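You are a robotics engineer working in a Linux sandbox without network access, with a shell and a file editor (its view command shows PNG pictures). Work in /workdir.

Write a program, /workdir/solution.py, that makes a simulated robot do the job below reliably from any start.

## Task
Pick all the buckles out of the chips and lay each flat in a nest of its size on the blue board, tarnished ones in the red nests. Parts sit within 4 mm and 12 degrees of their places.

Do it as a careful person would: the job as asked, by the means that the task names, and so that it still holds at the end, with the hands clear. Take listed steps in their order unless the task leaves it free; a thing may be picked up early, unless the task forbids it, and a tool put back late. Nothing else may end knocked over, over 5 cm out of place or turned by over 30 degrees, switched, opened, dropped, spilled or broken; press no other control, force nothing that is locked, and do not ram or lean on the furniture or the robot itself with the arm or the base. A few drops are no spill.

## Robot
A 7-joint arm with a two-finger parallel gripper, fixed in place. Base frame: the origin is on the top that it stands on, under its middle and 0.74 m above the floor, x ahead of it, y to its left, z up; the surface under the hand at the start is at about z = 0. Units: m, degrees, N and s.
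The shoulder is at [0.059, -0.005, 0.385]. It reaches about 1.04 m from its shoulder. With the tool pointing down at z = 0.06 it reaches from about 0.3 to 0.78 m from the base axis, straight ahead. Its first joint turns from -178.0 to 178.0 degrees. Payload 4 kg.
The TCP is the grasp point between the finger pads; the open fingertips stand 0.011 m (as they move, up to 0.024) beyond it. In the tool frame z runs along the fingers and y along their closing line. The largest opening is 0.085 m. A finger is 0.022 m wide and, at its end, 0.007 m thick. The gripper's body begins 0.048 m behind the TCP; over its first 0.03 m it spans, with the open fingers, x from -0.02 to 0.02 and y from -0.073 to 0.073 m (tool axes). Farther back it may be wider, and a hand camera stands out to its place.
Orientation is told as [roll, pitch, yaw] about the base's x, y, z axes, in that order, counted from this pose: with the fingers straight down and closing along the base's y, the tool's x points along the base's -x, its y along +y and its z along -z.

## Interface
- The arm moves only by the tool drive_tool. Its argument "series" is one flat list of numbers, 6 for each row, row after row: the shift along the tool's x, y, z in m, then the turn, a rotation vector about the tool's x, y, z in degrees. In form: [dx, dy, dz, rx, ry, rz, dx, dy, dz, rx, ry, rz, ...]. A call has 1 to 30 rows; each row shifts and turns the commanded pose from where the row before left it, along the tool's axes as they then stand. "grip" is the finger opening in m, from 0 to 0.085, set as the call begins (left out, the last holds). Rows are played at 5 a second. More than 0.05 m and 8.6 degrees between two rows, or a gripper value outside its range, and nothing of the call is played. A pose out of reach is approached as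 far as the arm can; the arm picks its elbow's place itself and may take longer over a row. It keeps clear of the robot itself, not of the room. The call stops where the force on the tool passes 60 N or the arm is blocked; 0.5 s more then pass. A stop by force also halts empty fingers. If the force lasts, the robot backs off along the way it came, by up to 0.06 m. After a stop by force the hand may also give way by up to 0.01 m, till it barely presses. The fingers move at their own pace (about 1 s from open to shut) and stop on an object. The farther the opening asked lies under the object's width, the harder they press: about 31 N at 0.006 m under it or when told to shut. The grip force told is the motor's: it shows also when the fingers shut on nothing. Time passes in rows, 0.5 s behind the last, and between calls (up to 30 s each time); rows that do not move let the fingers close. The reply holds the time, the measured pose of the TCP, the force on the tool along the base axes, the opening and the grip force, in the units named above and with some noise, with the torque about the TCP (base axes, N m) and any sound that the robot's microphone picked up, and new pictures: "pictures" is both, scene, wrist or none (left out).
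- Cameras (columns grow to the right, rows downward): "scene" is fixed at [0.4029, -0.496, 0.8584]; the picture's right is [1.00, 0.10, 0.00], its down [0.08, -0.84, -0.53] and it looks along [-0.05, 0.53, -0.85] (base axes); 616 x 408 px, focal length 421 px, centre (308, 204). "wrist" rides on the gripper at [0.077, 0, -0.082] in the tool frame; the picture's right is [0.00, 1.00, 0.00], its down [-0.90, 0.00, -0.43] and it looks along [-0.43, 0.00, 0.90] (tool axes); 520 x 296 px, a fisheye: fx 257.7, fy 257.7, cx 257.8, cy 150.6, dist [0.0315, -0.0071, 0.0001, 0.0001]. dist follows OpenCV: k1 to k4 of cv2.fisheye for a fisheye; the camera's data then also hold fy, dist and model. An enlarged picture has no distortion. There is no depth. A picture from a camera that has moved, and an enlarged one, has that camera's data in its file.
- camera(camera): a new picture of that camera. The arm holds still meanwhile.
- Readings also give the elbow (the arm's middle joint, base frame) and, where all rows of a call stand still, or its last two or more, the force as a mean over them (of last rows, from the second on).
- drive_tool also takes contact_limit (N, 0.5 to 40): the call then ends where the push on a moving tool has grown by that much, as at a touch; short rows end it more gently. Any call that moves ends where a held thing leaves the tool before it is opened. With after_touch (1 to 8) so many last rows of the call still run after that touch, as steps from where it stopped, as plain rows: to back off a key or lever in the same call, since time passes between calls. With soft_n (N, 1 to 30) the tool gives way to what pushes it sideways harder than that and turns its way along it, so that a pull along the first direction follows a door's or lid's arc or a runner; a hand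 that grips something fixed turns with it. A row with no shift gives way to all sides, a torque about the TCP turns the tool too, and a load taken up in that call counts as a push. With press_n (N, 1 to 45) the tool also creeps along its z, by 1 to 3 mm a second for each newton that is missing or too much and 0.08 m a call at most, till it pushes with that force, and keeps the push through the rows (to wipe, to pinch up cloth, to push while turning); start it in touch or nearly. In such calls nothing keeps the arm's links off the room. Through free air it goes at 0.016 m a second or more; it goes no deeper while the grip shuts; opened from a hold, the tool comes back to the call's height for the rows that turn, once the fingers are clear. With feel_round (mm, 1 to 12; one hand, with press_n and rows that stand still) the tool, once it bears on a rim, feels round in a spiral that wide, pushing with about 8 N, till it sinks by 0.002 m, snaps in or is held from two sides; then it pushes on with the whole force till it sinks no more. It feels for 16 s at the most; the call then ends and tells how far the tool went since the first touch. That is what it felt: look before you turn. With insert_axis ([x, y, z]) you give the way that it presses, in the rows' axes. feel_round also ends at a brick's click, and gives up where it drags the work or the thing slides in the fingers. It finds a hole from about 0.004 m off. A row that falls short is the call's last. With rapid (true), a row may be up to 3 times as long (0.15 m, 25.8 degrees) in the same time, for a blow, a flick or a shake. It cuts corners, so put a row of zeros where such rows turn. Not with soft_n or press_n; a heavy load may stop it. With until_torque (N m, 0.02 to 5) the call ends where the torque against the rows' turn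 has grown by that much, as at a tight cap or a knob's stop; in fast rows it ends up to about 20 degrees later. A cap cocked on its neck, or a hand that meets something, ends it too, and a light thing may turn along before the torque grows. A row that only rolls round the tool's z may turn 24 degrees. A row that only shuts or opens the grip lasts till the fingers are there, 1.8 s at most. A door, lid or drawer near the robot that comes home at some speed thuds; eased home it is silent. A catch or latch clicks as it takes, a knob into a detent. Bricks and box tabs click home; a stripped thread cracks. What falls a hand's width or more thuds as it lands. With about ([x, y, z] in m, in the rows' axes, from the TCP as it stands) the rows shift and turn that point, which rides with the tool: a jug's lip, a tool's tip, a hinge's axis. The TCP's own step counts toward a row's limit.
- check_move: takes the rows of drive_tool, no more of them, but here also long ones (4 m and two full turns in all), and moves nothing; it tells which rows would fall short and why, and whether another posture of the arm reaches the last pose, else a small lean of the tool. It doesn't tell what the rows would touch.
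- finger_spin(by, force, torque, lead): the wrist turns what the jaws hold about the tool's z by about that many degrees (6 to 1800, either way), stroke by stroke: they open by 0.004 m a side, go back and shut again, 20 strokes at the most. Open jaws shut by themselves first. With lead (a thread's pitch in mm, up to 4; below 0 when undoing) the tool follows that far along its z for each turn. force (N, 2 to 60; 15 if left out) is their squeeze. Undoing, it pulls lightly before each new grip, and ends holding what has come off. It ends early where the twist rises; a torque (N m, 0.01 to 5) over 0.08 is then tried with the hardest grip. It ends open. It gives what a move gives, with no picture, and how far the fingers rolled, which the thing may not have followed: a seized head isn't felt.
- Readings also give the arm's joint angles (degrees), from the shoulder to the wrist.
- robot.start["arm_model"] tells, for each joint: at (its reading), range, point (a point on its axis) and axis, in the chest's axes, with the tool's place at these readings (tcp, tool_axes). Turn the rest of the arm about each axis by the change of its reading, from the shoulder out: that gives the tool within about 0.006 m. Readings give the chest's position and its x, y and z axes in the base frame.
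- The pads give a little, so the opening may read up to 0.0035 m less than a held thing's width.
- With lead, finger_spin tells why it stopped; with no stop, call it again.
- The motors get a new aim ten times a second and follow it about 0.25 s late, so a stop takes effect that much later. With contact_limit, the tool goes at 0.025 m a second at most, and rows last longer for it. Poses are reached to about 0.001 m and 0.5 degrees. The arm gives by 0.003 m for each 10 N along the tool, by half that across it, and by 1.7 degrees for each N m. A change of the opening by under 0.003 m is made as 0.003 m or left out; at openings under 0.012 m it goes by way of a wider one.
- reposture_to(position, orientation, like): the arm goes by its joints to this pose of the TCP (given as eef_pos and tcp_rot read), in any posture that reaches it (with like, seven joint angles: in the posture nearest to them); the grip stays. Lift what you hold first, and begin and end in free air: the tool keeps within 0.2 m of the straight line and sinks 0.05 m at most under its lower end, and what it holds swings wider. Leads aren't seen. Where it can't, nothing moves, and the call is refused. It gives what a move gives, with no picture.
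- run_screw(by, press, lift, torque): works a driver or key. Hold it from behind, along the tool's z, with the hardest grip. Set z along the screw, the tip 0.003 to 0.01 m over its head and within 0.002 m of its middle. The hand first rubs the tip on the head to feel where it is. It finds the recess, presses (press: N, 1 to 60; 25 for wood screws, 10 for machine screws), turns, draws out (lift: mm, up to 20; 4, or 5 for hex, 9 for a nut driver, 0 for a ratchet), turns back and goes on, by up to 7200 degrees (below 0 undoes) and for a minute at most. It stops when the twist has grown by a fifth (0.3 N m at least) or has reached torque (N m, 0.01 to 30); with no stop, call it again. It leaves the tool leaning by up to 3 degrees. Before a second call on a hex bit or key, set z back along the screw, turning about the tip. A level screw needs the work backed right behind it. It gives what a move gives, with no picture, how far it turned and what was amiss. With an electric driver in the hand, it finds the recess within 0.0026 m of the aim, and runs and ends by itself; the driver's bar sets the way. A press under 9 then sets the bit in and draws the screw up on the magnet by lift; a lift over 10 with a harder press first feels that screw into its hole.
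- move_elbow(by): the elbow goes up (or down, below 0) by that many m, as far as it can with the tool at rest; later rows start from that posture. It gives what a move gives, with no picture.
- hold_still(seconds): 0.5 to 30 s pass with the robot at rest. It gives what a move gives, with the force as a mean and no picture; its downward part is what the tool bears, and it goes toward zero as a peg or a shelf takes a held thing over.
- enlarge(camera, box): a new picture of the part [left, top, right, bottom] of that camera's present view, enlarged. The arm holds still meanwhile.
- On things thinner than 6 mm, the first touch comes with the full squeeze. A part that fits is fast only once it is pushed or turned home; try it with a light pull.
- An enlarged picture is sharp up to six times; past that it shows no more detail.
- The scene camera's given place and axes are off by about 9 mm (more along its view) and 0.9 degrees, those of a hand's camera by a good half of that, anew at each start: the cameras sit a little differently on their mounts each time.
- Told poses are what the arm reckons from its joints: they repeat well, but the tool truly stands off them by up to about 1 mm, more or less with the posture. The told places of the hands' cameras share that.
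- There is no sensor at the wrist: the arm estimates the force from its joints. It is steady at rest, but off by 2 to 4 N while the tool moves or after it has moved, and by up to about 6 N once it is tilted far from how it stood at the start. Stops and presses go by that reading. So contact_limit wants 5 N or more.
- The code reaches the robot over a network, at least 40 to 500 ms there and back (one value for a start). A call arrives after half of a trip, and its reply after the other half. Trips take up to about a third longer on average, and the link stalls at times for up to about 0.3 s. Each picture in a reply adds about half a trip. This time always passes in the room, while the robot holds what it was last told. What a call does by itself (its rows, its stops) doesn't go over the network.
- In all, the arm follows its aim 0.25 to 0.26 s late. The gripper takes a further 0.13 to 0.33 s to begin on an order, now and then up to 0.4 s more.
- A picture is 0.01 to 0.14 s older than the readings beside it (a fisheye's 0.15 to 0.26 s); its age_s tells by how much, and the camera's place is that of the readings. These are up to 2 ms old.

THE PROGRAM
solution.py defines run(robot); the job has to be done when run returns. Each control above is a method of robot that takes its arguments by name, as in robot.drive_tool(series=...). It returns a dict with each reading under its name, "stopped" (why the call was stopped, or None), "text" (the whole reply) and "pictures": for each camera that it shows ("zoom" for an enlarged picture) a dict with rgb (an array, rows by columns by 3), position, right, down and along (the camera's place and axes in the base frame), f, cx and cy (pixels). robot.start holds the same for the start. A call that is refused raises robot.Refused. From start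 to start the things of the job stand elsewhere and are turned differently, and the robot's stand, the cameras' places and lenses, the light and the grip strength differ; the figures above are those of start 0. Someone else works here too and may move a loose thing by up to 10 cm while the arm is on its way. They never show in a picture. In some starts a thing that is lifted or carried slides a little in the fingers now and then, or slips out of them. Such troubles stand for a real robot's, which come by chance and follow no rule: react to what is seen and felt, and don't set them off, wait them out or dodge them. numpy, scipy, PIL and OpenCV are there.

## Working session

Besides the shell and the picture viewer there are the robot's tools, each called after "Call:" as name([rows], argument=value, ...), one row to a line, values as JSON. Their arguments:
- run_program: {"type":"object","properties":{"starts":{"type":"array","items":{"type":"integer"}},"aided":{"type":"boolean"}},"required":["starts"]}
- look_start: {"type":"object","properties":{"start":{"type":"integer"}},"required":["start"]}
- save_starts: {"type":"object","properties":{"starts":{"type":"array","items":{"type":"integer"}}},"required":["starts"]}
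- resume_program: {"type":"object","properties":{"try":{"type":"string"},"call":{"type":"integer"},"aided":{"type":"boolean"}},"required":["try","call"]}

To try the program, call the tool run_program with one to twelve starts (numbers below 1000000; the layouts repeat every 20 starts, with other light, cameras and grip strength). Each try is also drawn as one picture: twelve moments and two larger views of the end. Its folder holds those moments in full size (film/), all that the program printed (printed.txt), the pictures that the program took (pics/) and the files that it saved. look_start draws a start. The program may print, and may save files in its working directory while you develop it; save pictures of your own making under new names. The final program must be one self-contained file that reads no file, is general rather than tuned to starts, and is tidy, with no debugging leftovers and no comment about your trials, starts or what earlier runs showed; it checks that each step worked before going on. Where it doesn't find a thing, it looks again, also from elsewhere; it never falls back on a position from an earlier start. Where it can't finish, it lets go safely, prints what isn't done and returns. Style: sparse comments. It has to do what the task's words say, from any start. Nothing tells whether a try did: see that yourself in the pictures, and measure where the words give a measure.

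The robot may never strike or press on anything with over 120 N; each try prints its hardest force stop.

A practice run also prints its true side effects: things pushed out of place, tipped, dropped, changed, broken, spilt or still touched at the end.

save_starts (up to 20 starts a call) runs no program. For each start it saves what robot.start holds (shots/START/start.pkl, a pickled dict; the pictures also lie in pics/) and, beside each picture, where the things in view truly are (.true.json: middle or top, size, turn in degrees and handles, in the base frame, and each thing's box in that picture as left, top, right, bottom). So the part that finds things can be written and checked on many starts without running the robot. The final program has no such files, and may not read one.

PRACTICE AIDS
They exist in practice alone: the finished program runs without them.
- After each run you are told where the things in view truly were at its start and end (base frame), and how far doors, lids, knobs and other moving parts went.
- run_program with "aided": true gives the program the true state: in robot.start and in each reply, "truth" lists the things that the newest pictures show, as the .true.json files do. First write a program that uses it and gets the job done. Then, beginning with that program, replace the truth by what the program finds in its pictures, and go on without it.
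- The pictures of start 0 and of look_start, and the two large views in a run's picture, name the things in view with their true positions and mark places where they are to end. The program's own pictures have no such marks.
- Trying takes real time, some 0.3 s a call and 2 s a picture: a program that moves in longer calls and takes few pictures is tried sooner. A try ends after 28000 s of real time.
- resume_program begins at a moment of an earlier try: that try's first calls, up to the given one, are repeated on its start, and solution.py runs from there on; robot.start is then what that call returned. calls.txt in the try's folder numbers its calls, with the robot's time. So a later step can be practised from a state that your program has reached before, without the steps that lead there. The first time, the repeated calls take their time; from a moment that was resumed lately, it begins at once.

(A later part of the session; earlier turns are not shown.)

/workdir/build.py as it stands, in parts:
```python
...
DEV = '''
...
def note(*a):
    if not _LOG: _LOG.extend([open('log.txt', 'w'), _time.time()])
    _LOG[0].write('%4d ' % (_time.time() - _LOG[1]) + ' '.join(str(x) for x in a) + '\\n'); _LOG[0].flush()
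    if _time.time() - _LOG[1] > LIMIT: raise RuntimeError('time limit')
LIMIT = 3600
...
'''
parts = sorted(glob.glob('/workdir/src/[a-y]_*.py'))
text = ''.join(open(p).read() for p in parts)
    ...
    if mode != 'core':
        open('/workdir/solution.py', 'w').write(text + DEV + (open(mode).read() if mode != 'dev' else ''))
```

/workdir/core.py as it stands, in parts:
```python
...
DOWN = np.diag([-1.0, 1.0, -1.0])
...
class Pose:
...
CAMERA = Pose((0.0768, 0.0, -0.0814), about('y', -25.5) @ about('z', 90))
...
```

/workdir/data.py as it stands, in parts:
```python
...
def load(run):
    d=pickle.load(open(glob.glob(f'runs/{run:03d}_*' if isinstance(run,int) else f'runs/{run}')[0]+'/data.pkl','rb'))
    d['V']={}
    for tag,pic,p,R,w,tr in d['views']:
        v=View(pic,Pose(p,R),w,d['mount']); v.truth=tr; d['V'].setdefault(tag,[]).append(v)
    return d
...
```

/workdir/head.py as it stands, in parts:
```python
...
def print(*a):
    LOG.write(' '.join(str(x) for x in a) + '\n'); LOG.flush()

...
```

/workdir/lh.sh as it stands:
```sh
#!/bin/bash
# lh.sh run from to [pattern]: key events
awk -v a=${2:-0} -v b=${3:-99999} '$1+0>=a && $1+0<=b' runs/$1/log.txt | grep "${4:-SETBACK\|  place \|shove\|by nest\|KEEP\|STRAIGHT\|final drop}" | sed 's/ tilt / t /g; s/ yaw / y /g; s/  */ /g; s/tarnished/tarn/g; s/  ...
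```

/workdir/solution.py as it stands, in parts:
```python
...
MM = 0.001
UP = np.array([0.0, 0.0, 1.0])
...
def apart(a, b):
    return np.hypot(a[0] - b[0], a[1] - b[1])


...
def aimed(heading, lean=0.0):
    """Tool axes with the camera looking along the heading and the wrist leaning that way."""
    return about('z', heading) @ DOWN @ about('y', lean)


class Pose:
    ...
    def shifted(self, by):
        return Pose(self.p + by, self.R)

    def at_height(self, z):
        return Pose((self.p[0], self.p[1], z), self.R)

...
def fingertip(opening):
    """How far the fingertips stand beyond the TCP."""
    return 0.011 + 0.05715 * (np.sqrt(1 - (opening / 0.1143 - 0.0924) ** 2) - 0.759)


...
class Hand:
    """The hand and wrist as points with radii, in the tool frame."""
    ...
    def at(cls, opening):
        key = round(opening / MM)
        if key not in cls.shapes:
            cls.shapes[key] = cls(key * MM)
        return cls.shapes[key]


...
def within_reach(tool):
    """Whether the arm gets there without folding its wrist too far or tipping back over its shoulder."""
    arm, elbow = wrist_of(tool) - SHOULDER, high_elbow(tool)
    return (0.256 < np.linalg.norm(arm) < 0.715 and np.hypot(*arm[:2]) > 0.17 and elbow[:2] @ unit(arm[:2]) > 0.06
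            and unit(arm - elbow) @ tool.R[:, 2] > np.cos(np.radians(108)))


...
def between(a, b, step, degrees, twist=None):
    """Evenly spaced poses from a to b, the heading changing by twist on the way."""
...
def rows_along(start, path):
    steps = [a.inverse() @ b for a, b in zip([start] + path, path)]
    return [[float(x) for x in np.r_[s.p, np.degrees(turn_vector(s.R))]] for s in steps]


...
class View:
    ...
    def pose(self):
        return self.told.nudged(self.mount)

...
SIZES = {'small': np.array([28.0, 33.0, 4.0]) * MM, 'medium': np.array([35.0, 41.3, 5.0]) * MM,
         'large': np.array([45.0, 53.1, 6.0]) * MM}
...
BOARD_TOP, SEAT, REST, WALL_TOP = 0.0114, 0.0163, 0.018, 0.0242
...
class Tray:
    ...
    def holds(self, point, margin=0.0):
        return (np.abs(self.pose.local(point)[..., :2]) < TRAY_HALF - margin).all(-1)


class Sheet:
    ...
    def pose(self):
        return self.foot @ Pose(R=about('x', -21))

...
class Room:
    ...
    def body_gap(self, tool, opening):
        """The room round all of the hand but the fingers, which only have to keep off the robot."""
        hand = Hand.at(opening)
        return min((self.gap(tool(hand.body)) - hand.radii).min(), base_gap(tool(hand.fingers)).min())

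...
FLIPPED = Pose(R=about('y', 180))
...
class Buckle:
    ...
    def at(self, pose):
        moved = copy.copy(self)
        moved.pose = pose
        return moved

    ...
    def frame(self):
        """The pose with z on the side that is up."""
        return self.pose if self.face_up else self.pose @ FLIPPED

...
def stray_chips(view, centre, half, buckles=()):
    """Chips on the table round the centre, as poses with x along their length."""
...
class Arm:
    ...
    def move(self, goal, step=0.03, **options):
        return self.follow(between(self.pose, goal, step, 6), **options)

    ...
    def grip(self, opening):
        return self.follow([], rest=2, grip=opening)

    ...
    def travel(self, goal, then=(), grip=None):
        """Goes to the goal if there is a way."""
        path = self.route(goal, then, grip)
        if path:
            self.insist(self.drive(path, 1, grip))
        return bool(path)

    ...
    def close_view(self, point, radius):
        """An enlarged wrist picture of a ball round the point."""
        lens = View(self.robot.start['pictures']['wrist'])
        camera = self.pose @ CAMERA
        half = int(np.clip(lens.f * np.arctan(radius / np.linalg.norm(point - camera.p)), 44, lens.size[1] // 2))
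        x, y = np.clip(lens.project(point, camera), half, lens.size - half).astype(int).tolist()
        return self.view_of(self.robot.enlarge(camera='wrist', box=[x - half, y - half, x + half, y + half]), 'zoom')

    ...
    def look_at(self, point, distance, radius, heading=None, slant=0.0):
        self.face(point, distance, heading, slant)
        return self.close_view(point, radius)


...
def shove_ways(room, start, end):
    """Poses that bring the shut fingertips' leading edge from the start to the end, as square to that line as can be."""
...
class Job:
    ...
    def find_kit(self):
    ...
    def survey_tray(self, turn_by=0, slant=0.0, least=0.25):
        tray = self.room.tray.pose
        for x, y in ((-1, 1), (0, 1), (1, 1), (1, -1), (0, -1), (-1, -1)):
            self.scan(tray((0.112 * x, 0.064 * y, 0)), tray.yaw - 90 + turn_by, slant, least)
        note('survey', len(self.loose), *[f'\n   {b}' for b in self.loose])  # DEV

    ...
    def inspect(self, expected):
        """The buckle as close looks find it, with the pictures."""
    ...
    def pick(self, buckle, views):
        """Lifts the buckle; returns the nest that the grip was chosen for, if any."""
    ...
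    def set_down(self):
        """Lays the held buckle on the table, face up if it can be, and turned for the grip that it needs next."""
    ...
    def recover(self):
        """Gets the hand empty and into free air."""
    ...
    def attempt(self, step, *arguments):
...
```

```bash
cd /workdir && W=150 ./lh.sh 015_start49 797 810 'grip\|closed'; W=150 ./lh.sh 015_start49 1190 1262 'SETBACK\|seen\|held <\|examined\|set down\|grip <\|closed' | head -14; grep -n 'enlarge' runs/015_start40/calls.txt | awk '$2>535 && $2<600' | cut -d: -f2 | tr '\n' ';'; grep 'at \[\|elbow' runs/015_start40/log.txt | awk '$1>=599 && $1<=606' | cut -c1-70; ls runs/015_start40/pics | wc -l
```

```text
 799 grip <grip h 90 lean 0 along 0.0 sink 3.0 bite 4.5 span 20.2> for None
 803 closed 28.1 of 28.0 high 0.6
1190 seen <small [296.3 -246.8 2.1] y 44.6 t 0.7 s 0.81 c 0.07> | true smal [296 -246 2] y 45.0 t 0
1192 examined <small [296.3 -246.8 2.1] y 44.6 t 0.8 s 0.77 c 0.07> up 0.77 down 0.65 chips 1 clean False
1193 grip <grip h 90 lean -1 along 0.0 sink 2.0 bite 3.5 span 20.2> for None
1199 closed 28.1 of 28.0 high -0.3
1201 held <small [296.1 -247.3 37.9] y 45.1 t 1.0 s 0.28 c 0.10> was 0.28 change [0 -0.3 0.3] [0.2 -0.5 0.4] | true smal [295 -247 37] y 45.0 t 1
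1203 set down excess 0 flat lean -1
1217 SETBACK row 3: the held thing left the tool; the commanded pose is now the measured one
345 535.4 s enlarge;355 547.9 s enlarge;370 571.4 s enlarge; 601     at [ 0.3155 -0.3619  0.0541] [0.2, 15.3, 167.3] h 230 q [-74 
 603     at [ 0.3557 -0.3796  0.074 ] [0.0, -19.5, -165.6] h 236 q [-3
 606     at [ 0.3647 -0.3733  0.0648] [25.2, 17.9, 112.3] h 140 q [ -6
438
```

```bash
cd /workdir && cat x_tidy.py; grep -h 'board at\|calibrated\|tray aligned' runs/015_start4[09]/log.txt | cut -c1-80; python3 - <<'E'
import json,glob,numpy as np
for f in sorted(glob.glob('/workdir/runs/015_start40/pics/*_zoom.json')):
    j=json.load(open(f)); p=np.array(j['position']); d=np.array(j['along']); c=p+d*(0.002-p[2])/d[2]
    if np.hypot(c[0]-0.368,c[1]+0.375)<0.02: print(f[-14:],p.round(3),{k:j[k] for k in j if k in('t','time','age_s')})
E
```

```text
def run(robot):
    job = Job(robot)
    arm = job.arm
    if 'wrist' not in robot.start['pictures'] or True:
        robot.start.setdefault('pictures', {}).update(robot.camera(camera='wrist')['pictures'])
        arm.reply = robot.hold_still(seconds=0.5)
    room = job.room
    room.board = Board(Pose((0.1777, 0.2692, 0), about('z', -45.05)))
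    room.tray = Tray(room.board.pose @ Pose((0.372, 0.004, 0))); room.sheet = Sheet(room.board)
    arm.mount[:] = np.r_[np.array([-0.63,-1.9,-13.19])*MM, np.radians([-0.03,-0.16,0.18])]
    arm.grip(0.034)
    arm.move(arm.pose.shifted(0.012 * UP), 0.004)
    arm.move(arm.pose.shifted(0.06 * UP))
    print(job.tidy())
  33 calibrated [3.57 2.47 2.93] [-0.53 -0.29 -0.15] miss [0.19, 0.16, 0.11, 0.1
  34 calibrated [3.59 2.41 2.93] [-0.55 -0.29 -0.14] miss [0.19, 0.16, 0.13, 0.1
  34 board at [0.1776 0.1986 0.    ] -45.03
  45 tray aligned [ 0.4429 -0.0608  0.    ] -45.0
  34 calibrated [-0.51 -1.35  2.43] [ 0.33 -0.22 -0.6 ] miss [0.36, 0.25, 0.25, 
  35 calibrated [-0.44 -1.31  2.43] [ 0.34 -0.23 -0.61] miss [0.35, 0.24, 0.25, 
  35 board at [0.1771 0.1996 0.    ] -45.12
  46 tray aligned [ 0.4427 -0.0585  0.    ] -45.0
1051_zoom.json [ 0.369 -0.298  0.14 ] {'age_s': 0.25}
1056_zoom.json [ 0.368 -0.298  0.139] {'age_s': 0.244}
1092_zoom.json [ 0.37  -0.299  0.139] {'age_s': 0.231}
1100_zoom.json [ 0.368 -0.297  0.139] {'age_s': 0.258}
```

```bash
cd /workdir && cat > fp.py <<'E'
import json,glob,numpy as np,sys,re
from core import *
def find(run,t0,t1):
    """pictures taken between these real times of the log"""
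    out=[]; L=[l for l in open(f'/workdir/runs/{run}/log.txt') if '    at [' in l and t0<=int(l.split()[0])<=t1]
    cams=[]
    for l in L:
        n=[float(x) for x in re.findall(r'-?\d+\.?\d*(?:e-?\d+)?',l.split(' at ')[1])[:6]]
        cams.append(Pose(n[:3],Rotation.from_euler('xyz',n[3:],degrees=True).as_matrix()@DOWN)(CAMERA.p))
    for f in sorted(glob.glob(f'/workdir/runs/{run}/pics/*_zoom.json'),key=lambda f:int(f.split('/')[-1].split('_')[0])):
        p=np.array(json.load(open(f))['position'])
        if min(np.linalg.norm(p-c) for c in cams)<0.0015: out.append(f[9:-5])
    return out
if __name__=='__main__': print(*find(sys.argv[1],int(sys.argv[2]),int(sys.argv[3])))
E
python3 fp.py 015_start40 600 614; python3 fp.py 015_start49 794 807; python3 fp.py 015_start49 1189 1201; cat m.py
```

```text
runs/015_start40/pics/365_zoom runs/015_start40/pics/368_zoom runs/015_start40/pics/373_zoom runs/015_start40/pics/380_zoom runs/015_start40/pics/776_zoom
runs/015_start49/pics/742_zoom runs/015_start49/pics/745_zoom runs/015_start49/pics/748_zoom runs/015_start49/pics/754_zoom runs/015_start49/pics/880_zoom
runs/015_start49/pics/1054_zoom runs/015_start49/pics/1106_zoom runs/015_start49/pics/1143_zoom runs/015_start49/pics/1146_zoom runs/015_start49/pics/1149_zoom runs/015_start49/pics/1158_zoom
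import sys,cv2,numpy as np,glob
n=int(sys.argv[1]); s=int(sys.argv[2]); fs=[f for a in sys.argv[3:] for f in sorted(glob.glob(a))]
ims=[]
for f in fs:
    i=cv2.imread(f); h,w=i.shape[:2]; k=s/max(h,w); i=cv2.resize(i,None,fx=k,fy=k,interpolation=cv2.INTER_AREA)
    o=np.zeros((s,s,3),np.uint8); o[:i.shape[0],:i.shape[1]]=i[:s,:s]; cv2.putText(o,f.split('/')[-1][:-4],(3,14),0,0.5,(0,255,255),1); ims.append(o)
ims+=[ims[0]*0]*(-len(ims)%n)
cv2.imwrite('/workdir/v/a.png',np.vstack([np.hstack(ims[i:i+n]) for i in range(0,len(ims),n)]))
```

```bash
cd /workdir && python3 m.py 4 330 runs/015_start40/pics/{365,368}_zoom.png runs/015_start49/pics/{742,745,754,1143,1146,1158}_zoom.png
```

```text
(no output)
```

View /workdir/v/a.png

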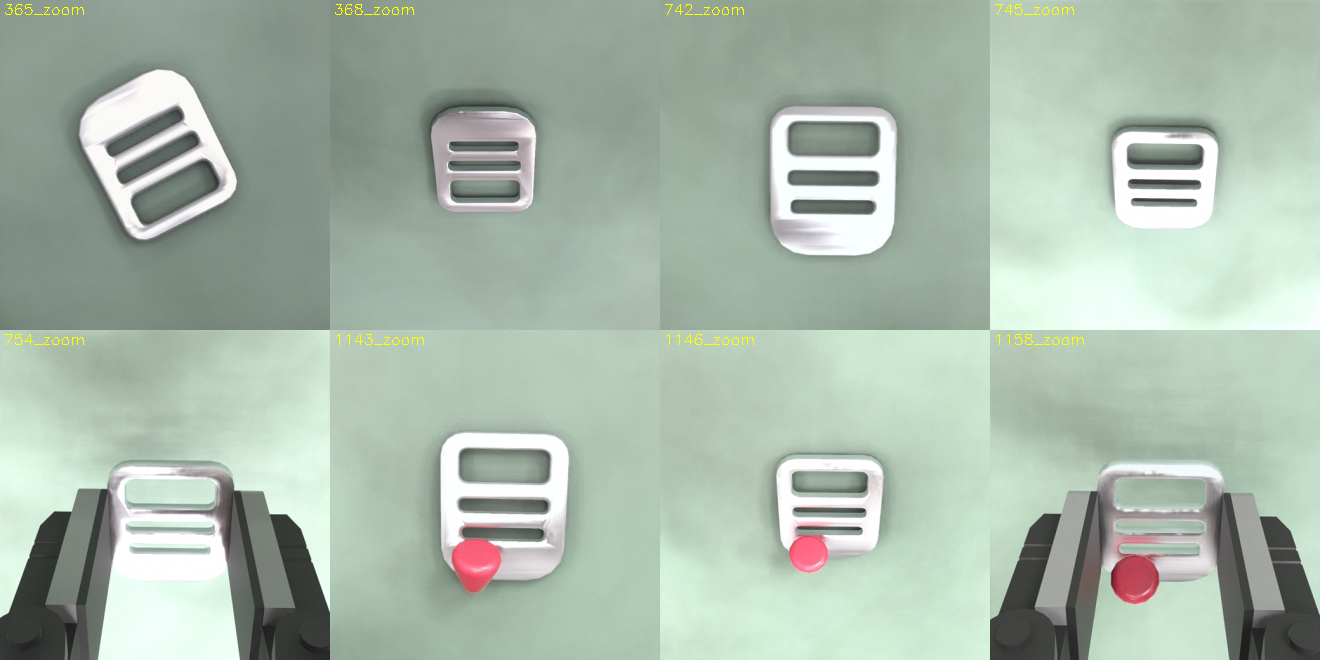

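```bash
cd /workdir && W=110 ./lh.sh 015_start49 1204 1900 'SETBACK\|TIDY\|  chip \|examined' | sed 's/<small//; s/the held thing left.*/slip/; s/array(//g' | cut -c1-100 | awk 'NR<=22 || /exam/' | head -40;  awk '$1+0>=1207 && $1+0<=1217' runs/015_start49/log.txt | grep ' at ' | cut -c1-150 | tail -4
```

```text
1208 TIDY [[242., -184., 4])]
1216 chip [242 -184 4] width 3.2
1217 SETBACK row 3: slip
1220 TIDY [[258., -223., 4])]
1228 chip [257 -221 4] width 2.2
1231 TIDY [[234., -212., 4]), [279., -211., 4]), [318., -202., 4])]
1237 chip [231 -211 4] width 2.9
1247 chip [317 -201 4] width 2.9
1250 TIDY [[229., -211., 4]), [259., -201., 4])]
1257 chip [230 -211 4] width 0.0
1265 chip [258 -201 4] width 0.4
1266 SETBACK row 3: slip
1270 TIDY [[284., -237., 4]), [227., -205., 4])]
1276 chip [285 -237 4] width 3.6
1284 chip [225 -205 4] width 0.0
1287 TIDY [[209., -250., 4]), [226., -205., 4])]
1292 chip [210 -250 4] width 4.0
1301 chip [225 -204 4] width 0.0
1301 SETBACK row 3: slip
1304 TIDY [[231., -236., 4]), [224., -205., 4])]
1311 chip [231 -235 4] width 3.6
1320 chip [219 -210 4] width 0.0
1213     at [ 0.242  -0.1836  0.0651] [-0.3, -0.1, 128.5] h 174 q [-45  44   2 142  13  -6 -18] F [0.0, -1.4, -0.3] w 0.0302 0.0 
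1214     at [ 0.242  -0.1842  0.0266] [0.2, 0.2, 128.4] h 173 q [-42  52   4 142  12 -14 -18] F [0.9, -0.2, 6.5] w 0.0302 0.3 
1216     at [ 0.2427 -0.1847  0.0278] [0.2, 0.3, 128.4] h 173 q [-42  52   4 142  11 -14 -18] F [-0.3, -1.0, 7.7] w 0.0032 10.0 
1217     at [ 0.2416 -0.1845  0.047 ] [0.2, 0.2, 128.4] h 174 q [-43  48   3 142  12 -10 -18] F [0.2, -0.6, -0.2] w 0.004 5.6 stopped in row 3: the he
```

```bash
cd /workdir && f=$(python3 fp.py 015_start49 1207 1335 | tr ' ' '\n' | awk -F'[/_]' '$5>1158 && $5<1330 {print $0".png"}'); echo $f | sed 's/runs.015_start49.pics.//g'; python3 m.py 6 220 $(echo $f | cut -d' ' -f1-12)
```

```text
1167_zoom.png 1170_zoom.png 1179_zoom.png 1182_zoom.png 1191_zoom.png 1194_zoom.png 1203_zoom.png 1206_zoom.png 1214_zoom.png 1217_zoom.png 1225_zoom.png 1235_zoom.png 1238_zoom.png 1246_zoom.png 1256_zoom.png 1259_zoom.png 1267_zoom.png 1276_zoom.png 1279_zoom.png 1287_zoom.png 1296_zoom.png 1299_zoom.png 1312_zoom.png
```

View /workdir/v/a.png

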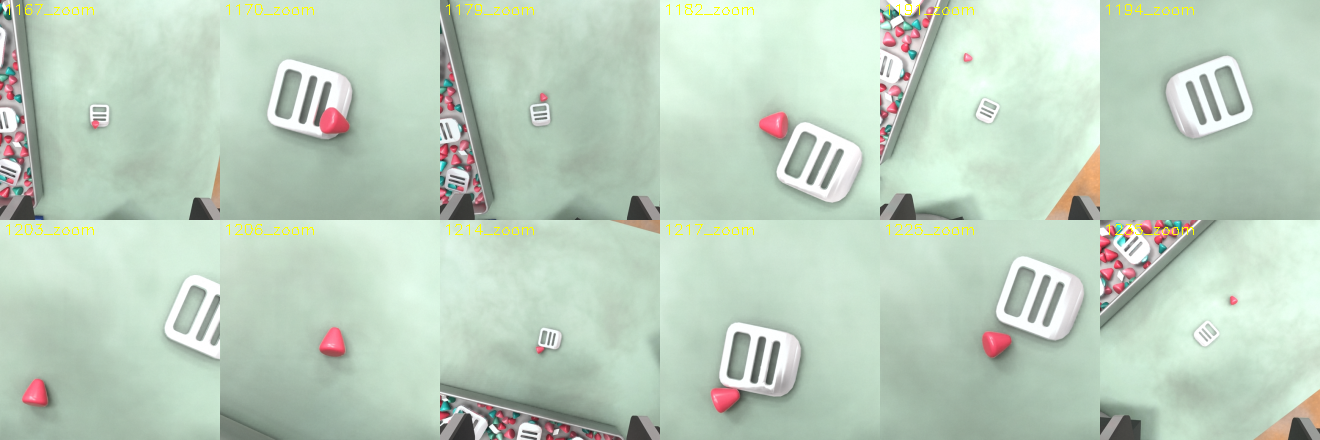

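```bash
cd /workdir && python3 - <<'E'
s=open('build.py').read()
s=s.replace("raise RuntimeError('time limit')","raise KeyboardInterrupt")
s=s.replace("open('/workdir/solution.py', 'w').write(text + DEV + (open(mode).read() if mode != 'dev' else ''))","open('/workdir/solution.py', 'w').write(text + DEV + (open(mode).read() if mode != 'dev' else '') + TAIL)")
s=s.replace("parts = sorted","TAIL = '''\n_run = run\ndef run(robot):\n    try: _run(robot)\n    except KeyboardInterrupt: print('TIME LIMIT')\n    except Exception:\n        import traceback; open('error.txt', 'w').write(traceback.format_exc()); print('CRASH', traceback.format_exc().splitlines()[-1])\n'''\nparts = sorted")
open('build.py','w').write(s)
E
cat > x_exp.py <<'E'
LIMIT = 1100
import pickle
def probe(job):
    arm, room = job.arm, job.room
    out = []
    for i in (0, 1):
        nest = room.board.nests[i]; seat = room.board.pose @ nest.seat
        for free, far, first, final in itertools.islice(shove_ways(room, seat((0, 0.05, 0)), seat((0, 0.04, 0))), 0, 30, 3):
            if arm.travel(free, [far], grip=0): break
        tips = Hand.at(0).tips
        for skew, lean in itertools.product(range(-60, 61, 10), (45, 50, 55, 58, 61, 64, 67)):
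            R = aimed(room.board.pose.yaw + 90 + skew, lean); points = tips @ R.T; lowest = points[:, 2].min()
            d = -seat.R[:, 1]; low = points[points[:, 2] < lowest + 1.5 * MM]; lead = low[low @ d > (low @ d).max() - 0.6 * MM].mean(0)
            poses = [Pose(seat((0, y, 0)) * (1, 1, 0) - (lead[0], lead[1], lowest - WALL_TOP - 0.5 * MM), R) for y in np.arange(0.06, 0.0139, -0.002)]
            gaps = [room.body_gap(p, 0) for p in poses]
            if gaps[0] < 0.002 or gaps[15] < 0.0 or not within_reach(poses[-1]): continue
            path = between(arm.pose, poses[0], 1, 20)[-6:-1] + poses
            r = arm.robot.check_move(series=sum(rows_along(arm.pose, path), []))
            out.append((i, skew, lean, len(path) - len(poses), [(p.p, p.R) for p in poses], gaps, r.get('would fall short')))
            note('probe', i, skew, lean)
            pickle.dump(out, open('probe.pkl', 'wb'))
def keep(job, out, tag, view):
    out.append((tag, job.arm.shot['pictures']['zoom'], view.tool.p, view.tool.R, view.opening, job.arm.shot.get('truth'), job.arm.mount.copy(), job.arm.gains))
    pickle.dump(out, open('views.pkl', 'wb'))
def updown(job):
    arm, room = job.arm, job.room
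    job.survey_tray(); out = []
    for kind in ('small', 'tarnished', 'medium', 'large'):
        b = max((b for b in job.loose if b.kind == kind and room.tray.holds(b.pose.p)), key=lambda b: b.score, default=None)
        if b is None: continue
        try:
            for flip in (0, 1):
                c, views = job.inspect(b); job.loose.remove(b); job.loose.append(c)
                if flip: c.pose = c.pose @ FLIPPED; c.clean = True
                job.pick(c, views); job.set_down(); b = job.loose[-1]
                c, views = job.inspect(b); keep(job, out, (kind, flip, 'top', c.pose.p, c.pose.R), views[-1])
                for h, slant in ((0, 35), (0, 50), (0, 62), (90, 50), (180, 50)):
                    v = arm.look_at(c.pose.p, 0.15, 0.75 * SIZES[c.size][1] + 0.012, c.frame.yaw + h, slant)
                    keep(job, out, (kind, flip, (h, slant), c.pose.p, c.pose.R), v)
                b.pose = c.frame
        except Setback as s:
            note('SETBACK', s); job.recover()
def chips(job):
    arm, room = job.arm, job.room
    out = []
    centre = room.board.pose((0.42, -0.26, 0))
    for k, (x, y) in enumerate(((-0.145, 0.1), (0.04, 0.1), (0.14, 0.0), (-0.04, 0.05))):
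        tool = Pose(room.tray.pose((x, y, 0.027)), aimed(room.tray.pose.yaw - 90))
        if not arm.travel(tool.shifted(0.04 * UP), grip=0.04): continue
        arm.move(tool, 0.004, contact_limit=15); arm.grip(0.016); arm.move(tool.shifted(0.04 * UP))
        arm.travel(Pose(room.board.pose((0.35 + 0.05 * k, -0.24 - 0.04 * (k % 2), 0.04)), tool.R)); arm.grip(0.05)
    tried = 0
    for _ in range(30):
        found = stray_chips(arm.look_at(centre, 0.32, 0.15), centre, 0.14)
        note('FOUND', len(found))
        if not found: break
        chip = max(found, key=lambda c: min([apart(c.p, o.p) for o in found if o is not c] + [1]))
        v = arm.look_at(chip.p, 0.16, 0.045); keep(job, out, ('chip', chip.p), v)
        near = sorted(stray_chips(v, chip.p, 0.035), key=lambda c: apart(c.p, chip.p))
        if not near: continue
        chip = near[0]
        for turn_by in (0, 180):
            tool = Pose(chip.at_height(fingertip(0.01) + 1.2 * MM).p, aimed(chip.yaw + turn_by))
            if arm.travel(tool.shifted(0.03 * UP), [tool], 0.024): break
        arm.move(tool, 0.005, rest=2, contact_limit=10)
        log = []
        for w in (0.0155, 0.0122, 0.009, 0.006, 0.003):
            arm.grip(w); log.append((round(arm.opening / MM, 1), arm.reply['grip_force']))
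            if arm.reply['grip_force'] > 3: break
        st = arm.move(tool.shifted(0.04 * UP), 0.01, rest=2)
        keep(job, out, ('lifted', chip.p), arm.close_view(arm.tip, 0.03))
        note('CHIP', len(out), log, 'lifted', arm.opening, arm.reply['grip_force'], (st or '')[:40])
        if arm.reply['grip_force'] > 1.5: job.attempt(job.put_back)
def run(robot):
    job = Job(robot); job.find_kit(); p = job.room.board.pose.p
    if abs(p[1] - 0.1987) < 0.01 and p[0] > 0.22: chips(job)
    elif abs(p[1] - 0.1987) < 0.01 or p[0] < 0.1: probe(job)
    else: updown(job)
E
python3 build.py x_exp.py && python3 -c "import ast;ast.parse(open('solution.py').read())"
```

```text
(no output)
```

Call:
run_program(starts=[49,43,41,45,42], aided=true)

```text
start 49: the program ran to its end; ended at 98 s after 118 calls; force stops 0; side effects: none; picture: runs/016_start49/film.png
truly, at the start (base frame, m): small buckle middle [0.477, 0.04, 0.017], turned -172.0 degrees; small buckle middle [0.415, 0.091, 0.017], turned -99.0 degrees; tarnished buckle middle [0.538, -0.009, 0.015], turned -20.0 degrees; tarnished buckle middle [0.336, 0.009, 0.017], turned -163.0 degrees; small buckle middle [0.593, -0.076, 0.017], turned -91.0 degrees; small buckle middle [0.445, -0.11, 0.017], turned 112.0 degrees; small buckle middle [0.507, -0.067, 0.016], turned 70.0 degrees; small buckle middle [0.37, 0.064, 0.016], turned 44.0 degrees; medium buckle middle [0.339, -0.098, 0.022], turned 137.0 degrees; medium buckle middle [0.468, -0.209, 0.022], turned -101.0 degrees; medium buckle middle [0.432, -0.012, 0.022], turned -68.0 degrees; medium buckle middle [0.284, -0.039, 0.022], turned -159.0 degrees; large buckle middle [0.51, -0.173, 0.023], turned 31.0 degrees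; large buckle middle [0.393, -0.056, 0.023], turned 34.0 degrees; large buckle middle [0.559, -0.132, 0.023], turned 49.0 degrees; large buckle middle [0.41, -0.16, 0.023], turned 32.0 degrees
truly, at the end (base frame, m): small buckle middle [0.477, 0.04, 0.017], turned -172.0 degrees; small buckle middle [0.415, 0.091, 0.017], turned -99.0 degrees; tarnished buckle middle [0.538, -0.009, 0.015], turned -20.0 degrees; tarnished buckle middle [0.336, 0.009, 0.017], turned -163.0 degrees; small buckle middle [0.593, -0.076, 0.017], turned -91.0 degrees; small buckle middle [0.445, -0.11, 0.017], turned 112.0 degrees; small buckle middle [0.507, -0.067, 0.016], turned 70.0 degrees; small buckle middle [0.37, 0.064, 0.016], turned 44.0 degrees; medium buckle middle [0.339, -0.098, 0.022], turned 137.0 degrees; medium buckle middle [0.468, -0.209, 0.022], turned -101.0 degrees; medium buckle middle [0.432, -0.012, 0.022], turned -68.0 degrees; medium buckle middle [0.284, -0.039, 0.022], turned -159.0 degrees; large buckle middle [0.51, -0.173, 0.023], turned 31.0 degrees; large buckle middle [0.393, -0.056, 0.023], turned 34.0 degrees; large buckle middle [0.559, -0.132, 0.023], turned 49.0 degrees; large buckle middle [0.41, -0.16, 0.023], turned 32.0 degrees

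start 43: the program ran to its end; ended at 82 s after 62 calls; force stops 0; side effects: none; picture: runs/016_start43/film.png
truly, at the start (base frame, m): small buckle middle [0.419, 0.37, 0.014], turned -133.0 degrees; small buckle middle [0.327, 0.363, 0.017], turned -56.0 degrees; tarnished buckle middle [0.498, 0.367, 0.017], turned 27.0 degrees; tarnished buckle middle [0.311, 0.234, 0.014], turned -107.0 degrees; small buckle middle [0.568, 0.363, 0.017], turned -49.0 degrees; small buckle middle [0.492, 0.237, 0.017], turned 157.0 degrees; small buckle middle [0.492, 0.308, 0.017], turned 117.0 degrees; small buckle middle [0.332, 0.304, 0.017], turned 81.0 degrees; medium buckle middle [0.409, 0.17, 0.022], turned -178.0 degrees; medium buckle middle [0.579, 0.183, 0.022], turned -56.0 degrees; medium buckle middle [0.414, 0.297, 0.022], turned -23.0 degrees; medium buckle middle [0.329, 0.176, 0.022], turned -109.0 degrees; large buckle middle [0.583, 0.239, 0.023], turned 76.0 degrees; large buckle middle [0.418, 0.239, 0.023], turned 79.0 degrees; large buckle middle [0.589, 0.302, 0.023], turned 94.0 degrees; large buckle middle [0.503, 0.177, 0.023], turned 77.0 degrees
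truly, at the end (base frame, m): small buckle middle [0.419, 0.37, 0.014], turned -133.0 degrees; small buckle middle [0.327, 0.363, 0.017], turned -56.0 degrees; tarnished buckle middle [0.498, 0.367, 0.017], turned 27.0 degrees; tarnished buckle middle [0.311, 0.234, 0.014], turned -107.0 degrees; small buckle middle [0.568, 0.363, 0.017], turned -49.0 degrees; small buckle middle [0.492, 0.237, 0.017], turned 157.0 degrees; small buckle middle [0.492, 0.308, 0.017], turned 117.0 degrees; small buckle middle [0.332, 0.304, 0.017], turned 81.0 degrees; medium buckle middle [0.409, 0.17, 0.022], turned -178.0 degrees; medium buckle middle [0.579, 0.183, 0.022], turned -56.0 degrees; medium buckle middle [0.414, 0.297, 0.022], turned -23.0 degrees; medium buckle middle [0.329, 0.176, 0.022], turned -109.0 degrees; large buckle middle [0.583, 0.239, 0.023], turned 76.0 degrees; large buckle middle [0.418, 0.239, 0.023], turned 79.0 degrees; large buckle middle [0.589, 0.302, 0.023], turned 94.0 degrees; large buckle middle [0.503, 0.177, 0.023], turned 77.0 degrees

start 41: the program ran to its end; ended at 115 s after 72 calls; force stops 0; side effects: none; picture: runs/016_start41/film.png
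truly, at the start (base frame, m): small buckle middle [0.549, 0.035, 0.017], turned -170.0 degrees; small buckle middle [0.488, 0.096, 0.017], turned -101.0 degrees; tarnished buckle middle [0.6, -0.012, 0.012], turned -22.0 degrees; tarnished buckle middle [0.388, 0.015, 0.016], turned -160.0 degrees; small buckle middle [0.664, -0.076, 0.017], turned -91.0 degrees; small buckle middle [0.524, -0.102, 0.016], turned 121.0 degrees; small buckle middle [0.587, -0.081, 0.012], turned 81.0 degrees; small buckle middle [0.447, 0.047, 0.016], turned 33.0 degrees; medium buckle middle [0.409, -0.098, 0.022], turned 137.0 degrees; medium buckle middle [0.539, -0.209, 0.022], turned -101.0 degrees; medium buckle middle [0.503, -0.012, 0.022], turned -68.0 degrees; medium buckle middle [0.355, -0.039, 0.022], turned -159.0 degrees; large buckle middle [0.581, -0.173, 0.023], turned 31.0 degrees; large buckle middle [0.464, -0.056, 0.023], turned 34.0 degrees; large buckle middle [0.63, -0.132, 0.023], turned 49.0 degrees; large buckle middle [0.48, -0.16, 0.023], turned 33.0 degrees
truly, at the end (base frame, m): small buckle middle [0.549, 0.035, 0.017], turned -171.0 degrees; small buckle middle [0.483, 0.103, 0.017], turned -102.0 degrees; tarnished buckle middle [0.6, -0.012, 0.012], turned -31.0 degrees; tarnished buckle middle [0.389, 0.002, 0.017], turned -162.0 degrees; small buckle middle [0.664, -0.076, 0.017], turned -91.0 degrees; small buckle middle [0.518, -0.105, 0.014], turned 112.0 degrees; small buckle middle [0.587, -0.081, 0.015], turned 86.0 degrees; small buckle middle [0.447, 0.049, 0.014], turned 38.0 degrees; medium buckle middle [0.409, -0.098, 0.022], turned 137.0 degrees; medium buckle middle [0.539, -0.209, 0.022], turned -101.0 degrees; medium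 buckle middle [0.496, -0.021, 0.021], turned -79.0 degrees; medium buckle middle [0.355, -0.039, 0.022], turned -159.0 degrees; large buckle middle [0.597, -0.17, 0.02], turned 38.0 degrees; large buckle middle [0.464, -0.056, 0.023], turned 34.0 degrees; large buckle middle [0.614, -0.13, 0.019], turned 58.0 degrees; large buckle middle [0.48, -0.16, 0.023], turned 33.0 degrees

start 45: the program ran to its end; ended at 593 s after 439 calls; force stops 0; side effects: something was spilt; picture: runs/016_start45/film.png
truly, at the start (base frame, m): small buckle middle [0.479, 0.106, 0.017], turned -171.0 degrees; small buckle middle [0.417, 0.167, 0.017], turned -101.0 degrees; tarnished buckle middle [0.551, 0.035, 0.012], turned -14.0 degrees; tarnished buckle middle [0.342, 0.092, 0.013], turned -162.0 degrees; small buckle middle [0.593, -0.005, 0.017], turned -91.0 degrees; small buckle middle [0.451, -0.034, 0.017], turned 117.0 degrees; small buckle middle [0.494, 0.006, 0.017], turned 68.0 degrees; small buckle middle [0.376, 0.127, 0.017], turned 40.0 degrees; medium buckle middle [0.339, -0.027, 0.022], turned 137.0 degrees; medium buckle middle [0.468, -0.138, 0.022], turned -101.0 degrees; medium buckle middle [0.432, 0.059, 0.022], turned -68.0 degrees; medium buckle middle [0.284, 0.032, 0.022], turned -159.0 degrees; large buckle middle [0.51, -0.102, 0.023], turned 31.0 degrees; large buckle middle [0.393, 0.015, 0.023], turned 34.0 degrees; large buckle middle [0.559, -0.061, 0.023], turned 49.0 degrees; large buckle middle [0.41, -0.089, 0.023], turned 33.0 degrees
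truly, at the end (base frame, m): small buckle middle [0.479, 0.106, 0.017], turned -171.0 degrees; small buckle middle [0.417, 0.167, 0.017], turned -101.0 degrees; tarnished buckle middle [0.264, -0.153, 0.002], turned 90.0 degrees; tarnished buckle middle [0.343, 0.093, 0.013], turned -160.0 degrees; small buckle middle [0.593, -0.005, 0.017], turned -91.0 degrees; small buckle middle [0.45, -0.036, 0.015], turned 112.0 degrees; small buckle middle [0.494, 0.006, 0.017], turned 68.0 degrees; small buckle middle [0.31, -0.199, 0.002], turned 44.0 degrees; medium buckle middle [0.339, -0.027, 0.022], turned 137.0 degrees; medium buckle middle [0.257, -0.116, 0.003], turned 86.0 degrees; medium buckle middle [0.432, 0.059, 0.022], turned -68.0 degrees; medium buckle middle [0.284, 0.032, 0.022], turned -159.0 degrees; large buckle middle [0.51, -0.102, 0.023], turned 31.0 degrees; large buckle middle [0.393, 0.015, 0.023], turned 34.0 degrees; large buckle middle [0.388, -0.254, 0.003], turned 20.0 degrees; large buckle middle [0.41, -0.089, 0.023], turned 33.0 degrees

start 42: the program ran to its end; ended at 493 s after 350 calls; force stops 0; side effects: none; picture: runs/016_start42/film.png
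truly, at the start (base frame, m): small buckle middle [0.441, 0.145, 0.017], turned -168.0 degrees; small buckle middle [0.382, 0.202, 0.017], turned -101.0 degrees; tarnished buckle middle [0.5, 0.079, 0.017], turned -23.0 degrees; tarnished buckle middle [0.309, 0.115, 0.013], turned -169.0 degrees; small buckle middle [0.551, 0.034, 0.017], turned -83.0 degrees; small buckle middle [0.409, -0.004, 0.017], turned 112.0 degrees; small buckle middle [0.456, 0.044, 0.017], turned 69.0 degrees; small buckle middle [0.336, 0.163, 0.017], turned 43.0 degrees; medium buckle middle [0.303, 0.008, 0.022], turned 137.0 degrees; medium buckle middle [0.433, -0.103, 0.022], turned -101.0 degrees; medium buckle middle [0.404, 0.09, 0.022], turned -70.0 degrees; medium buckle middle [0.249, 0.067, 0.022], turned -159.0 degrees; large buckle middle [0.475, -0.067, 0.023], turned 31.0 degrees; large buckle middle [0.358, 0.05, 0.023], turned 34.0 degrees; large buckle middle [0.524, -0.026, 0.023], turned 49.0 degrees; large buckle middle [0.374, -0.054, 0.023], turned 33.0 degrees
truly, at the end (base frame, m): small buckle middle [0.441, 0.145, 0.017], turned -168.0 degrees; small buckle middle [0.409, -0.189, 0.002], turned 136.0 degrees; tarnished buckle middle [0.243, -0.139, 0.002], turned -45.0 degrees; tarnished buckle middle [0.312, 0.115, 0.012], turned -169.0 degrees; small buckle middle [0.551, 0.034, 0.017], turned -82.0 degrees; small buckle middle [0.409, -0.004, 0.017], turned 112.0 degrees; small buckle middle [0.456, 0.044, 0.017], turned 69.0 degrees; small buckle middle [0.336, 0.164, 0.017], turned 43.0 degrees; medium buckle middle [0.303, 0.008, 0.022], turned 137.0 degrees; medium buckle middle [0.359, -0.169, 0.003], turned -154.0 degrees; medium buckle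 middle [0.404, 0.09, 0.022], turned -70.0 degrees; large buckle middle [0.475, -0.067, 0.023], turned 31.0 degrees; large buckle middle [0.358, 0.05, 0.023], turned 34.0 degrees; large buckle middle [0.269, -0.218, 0.003], turned -91.0 degrees; large buckle middle [0.374, -0.054, 0.023], turned 33.0 degrees
```

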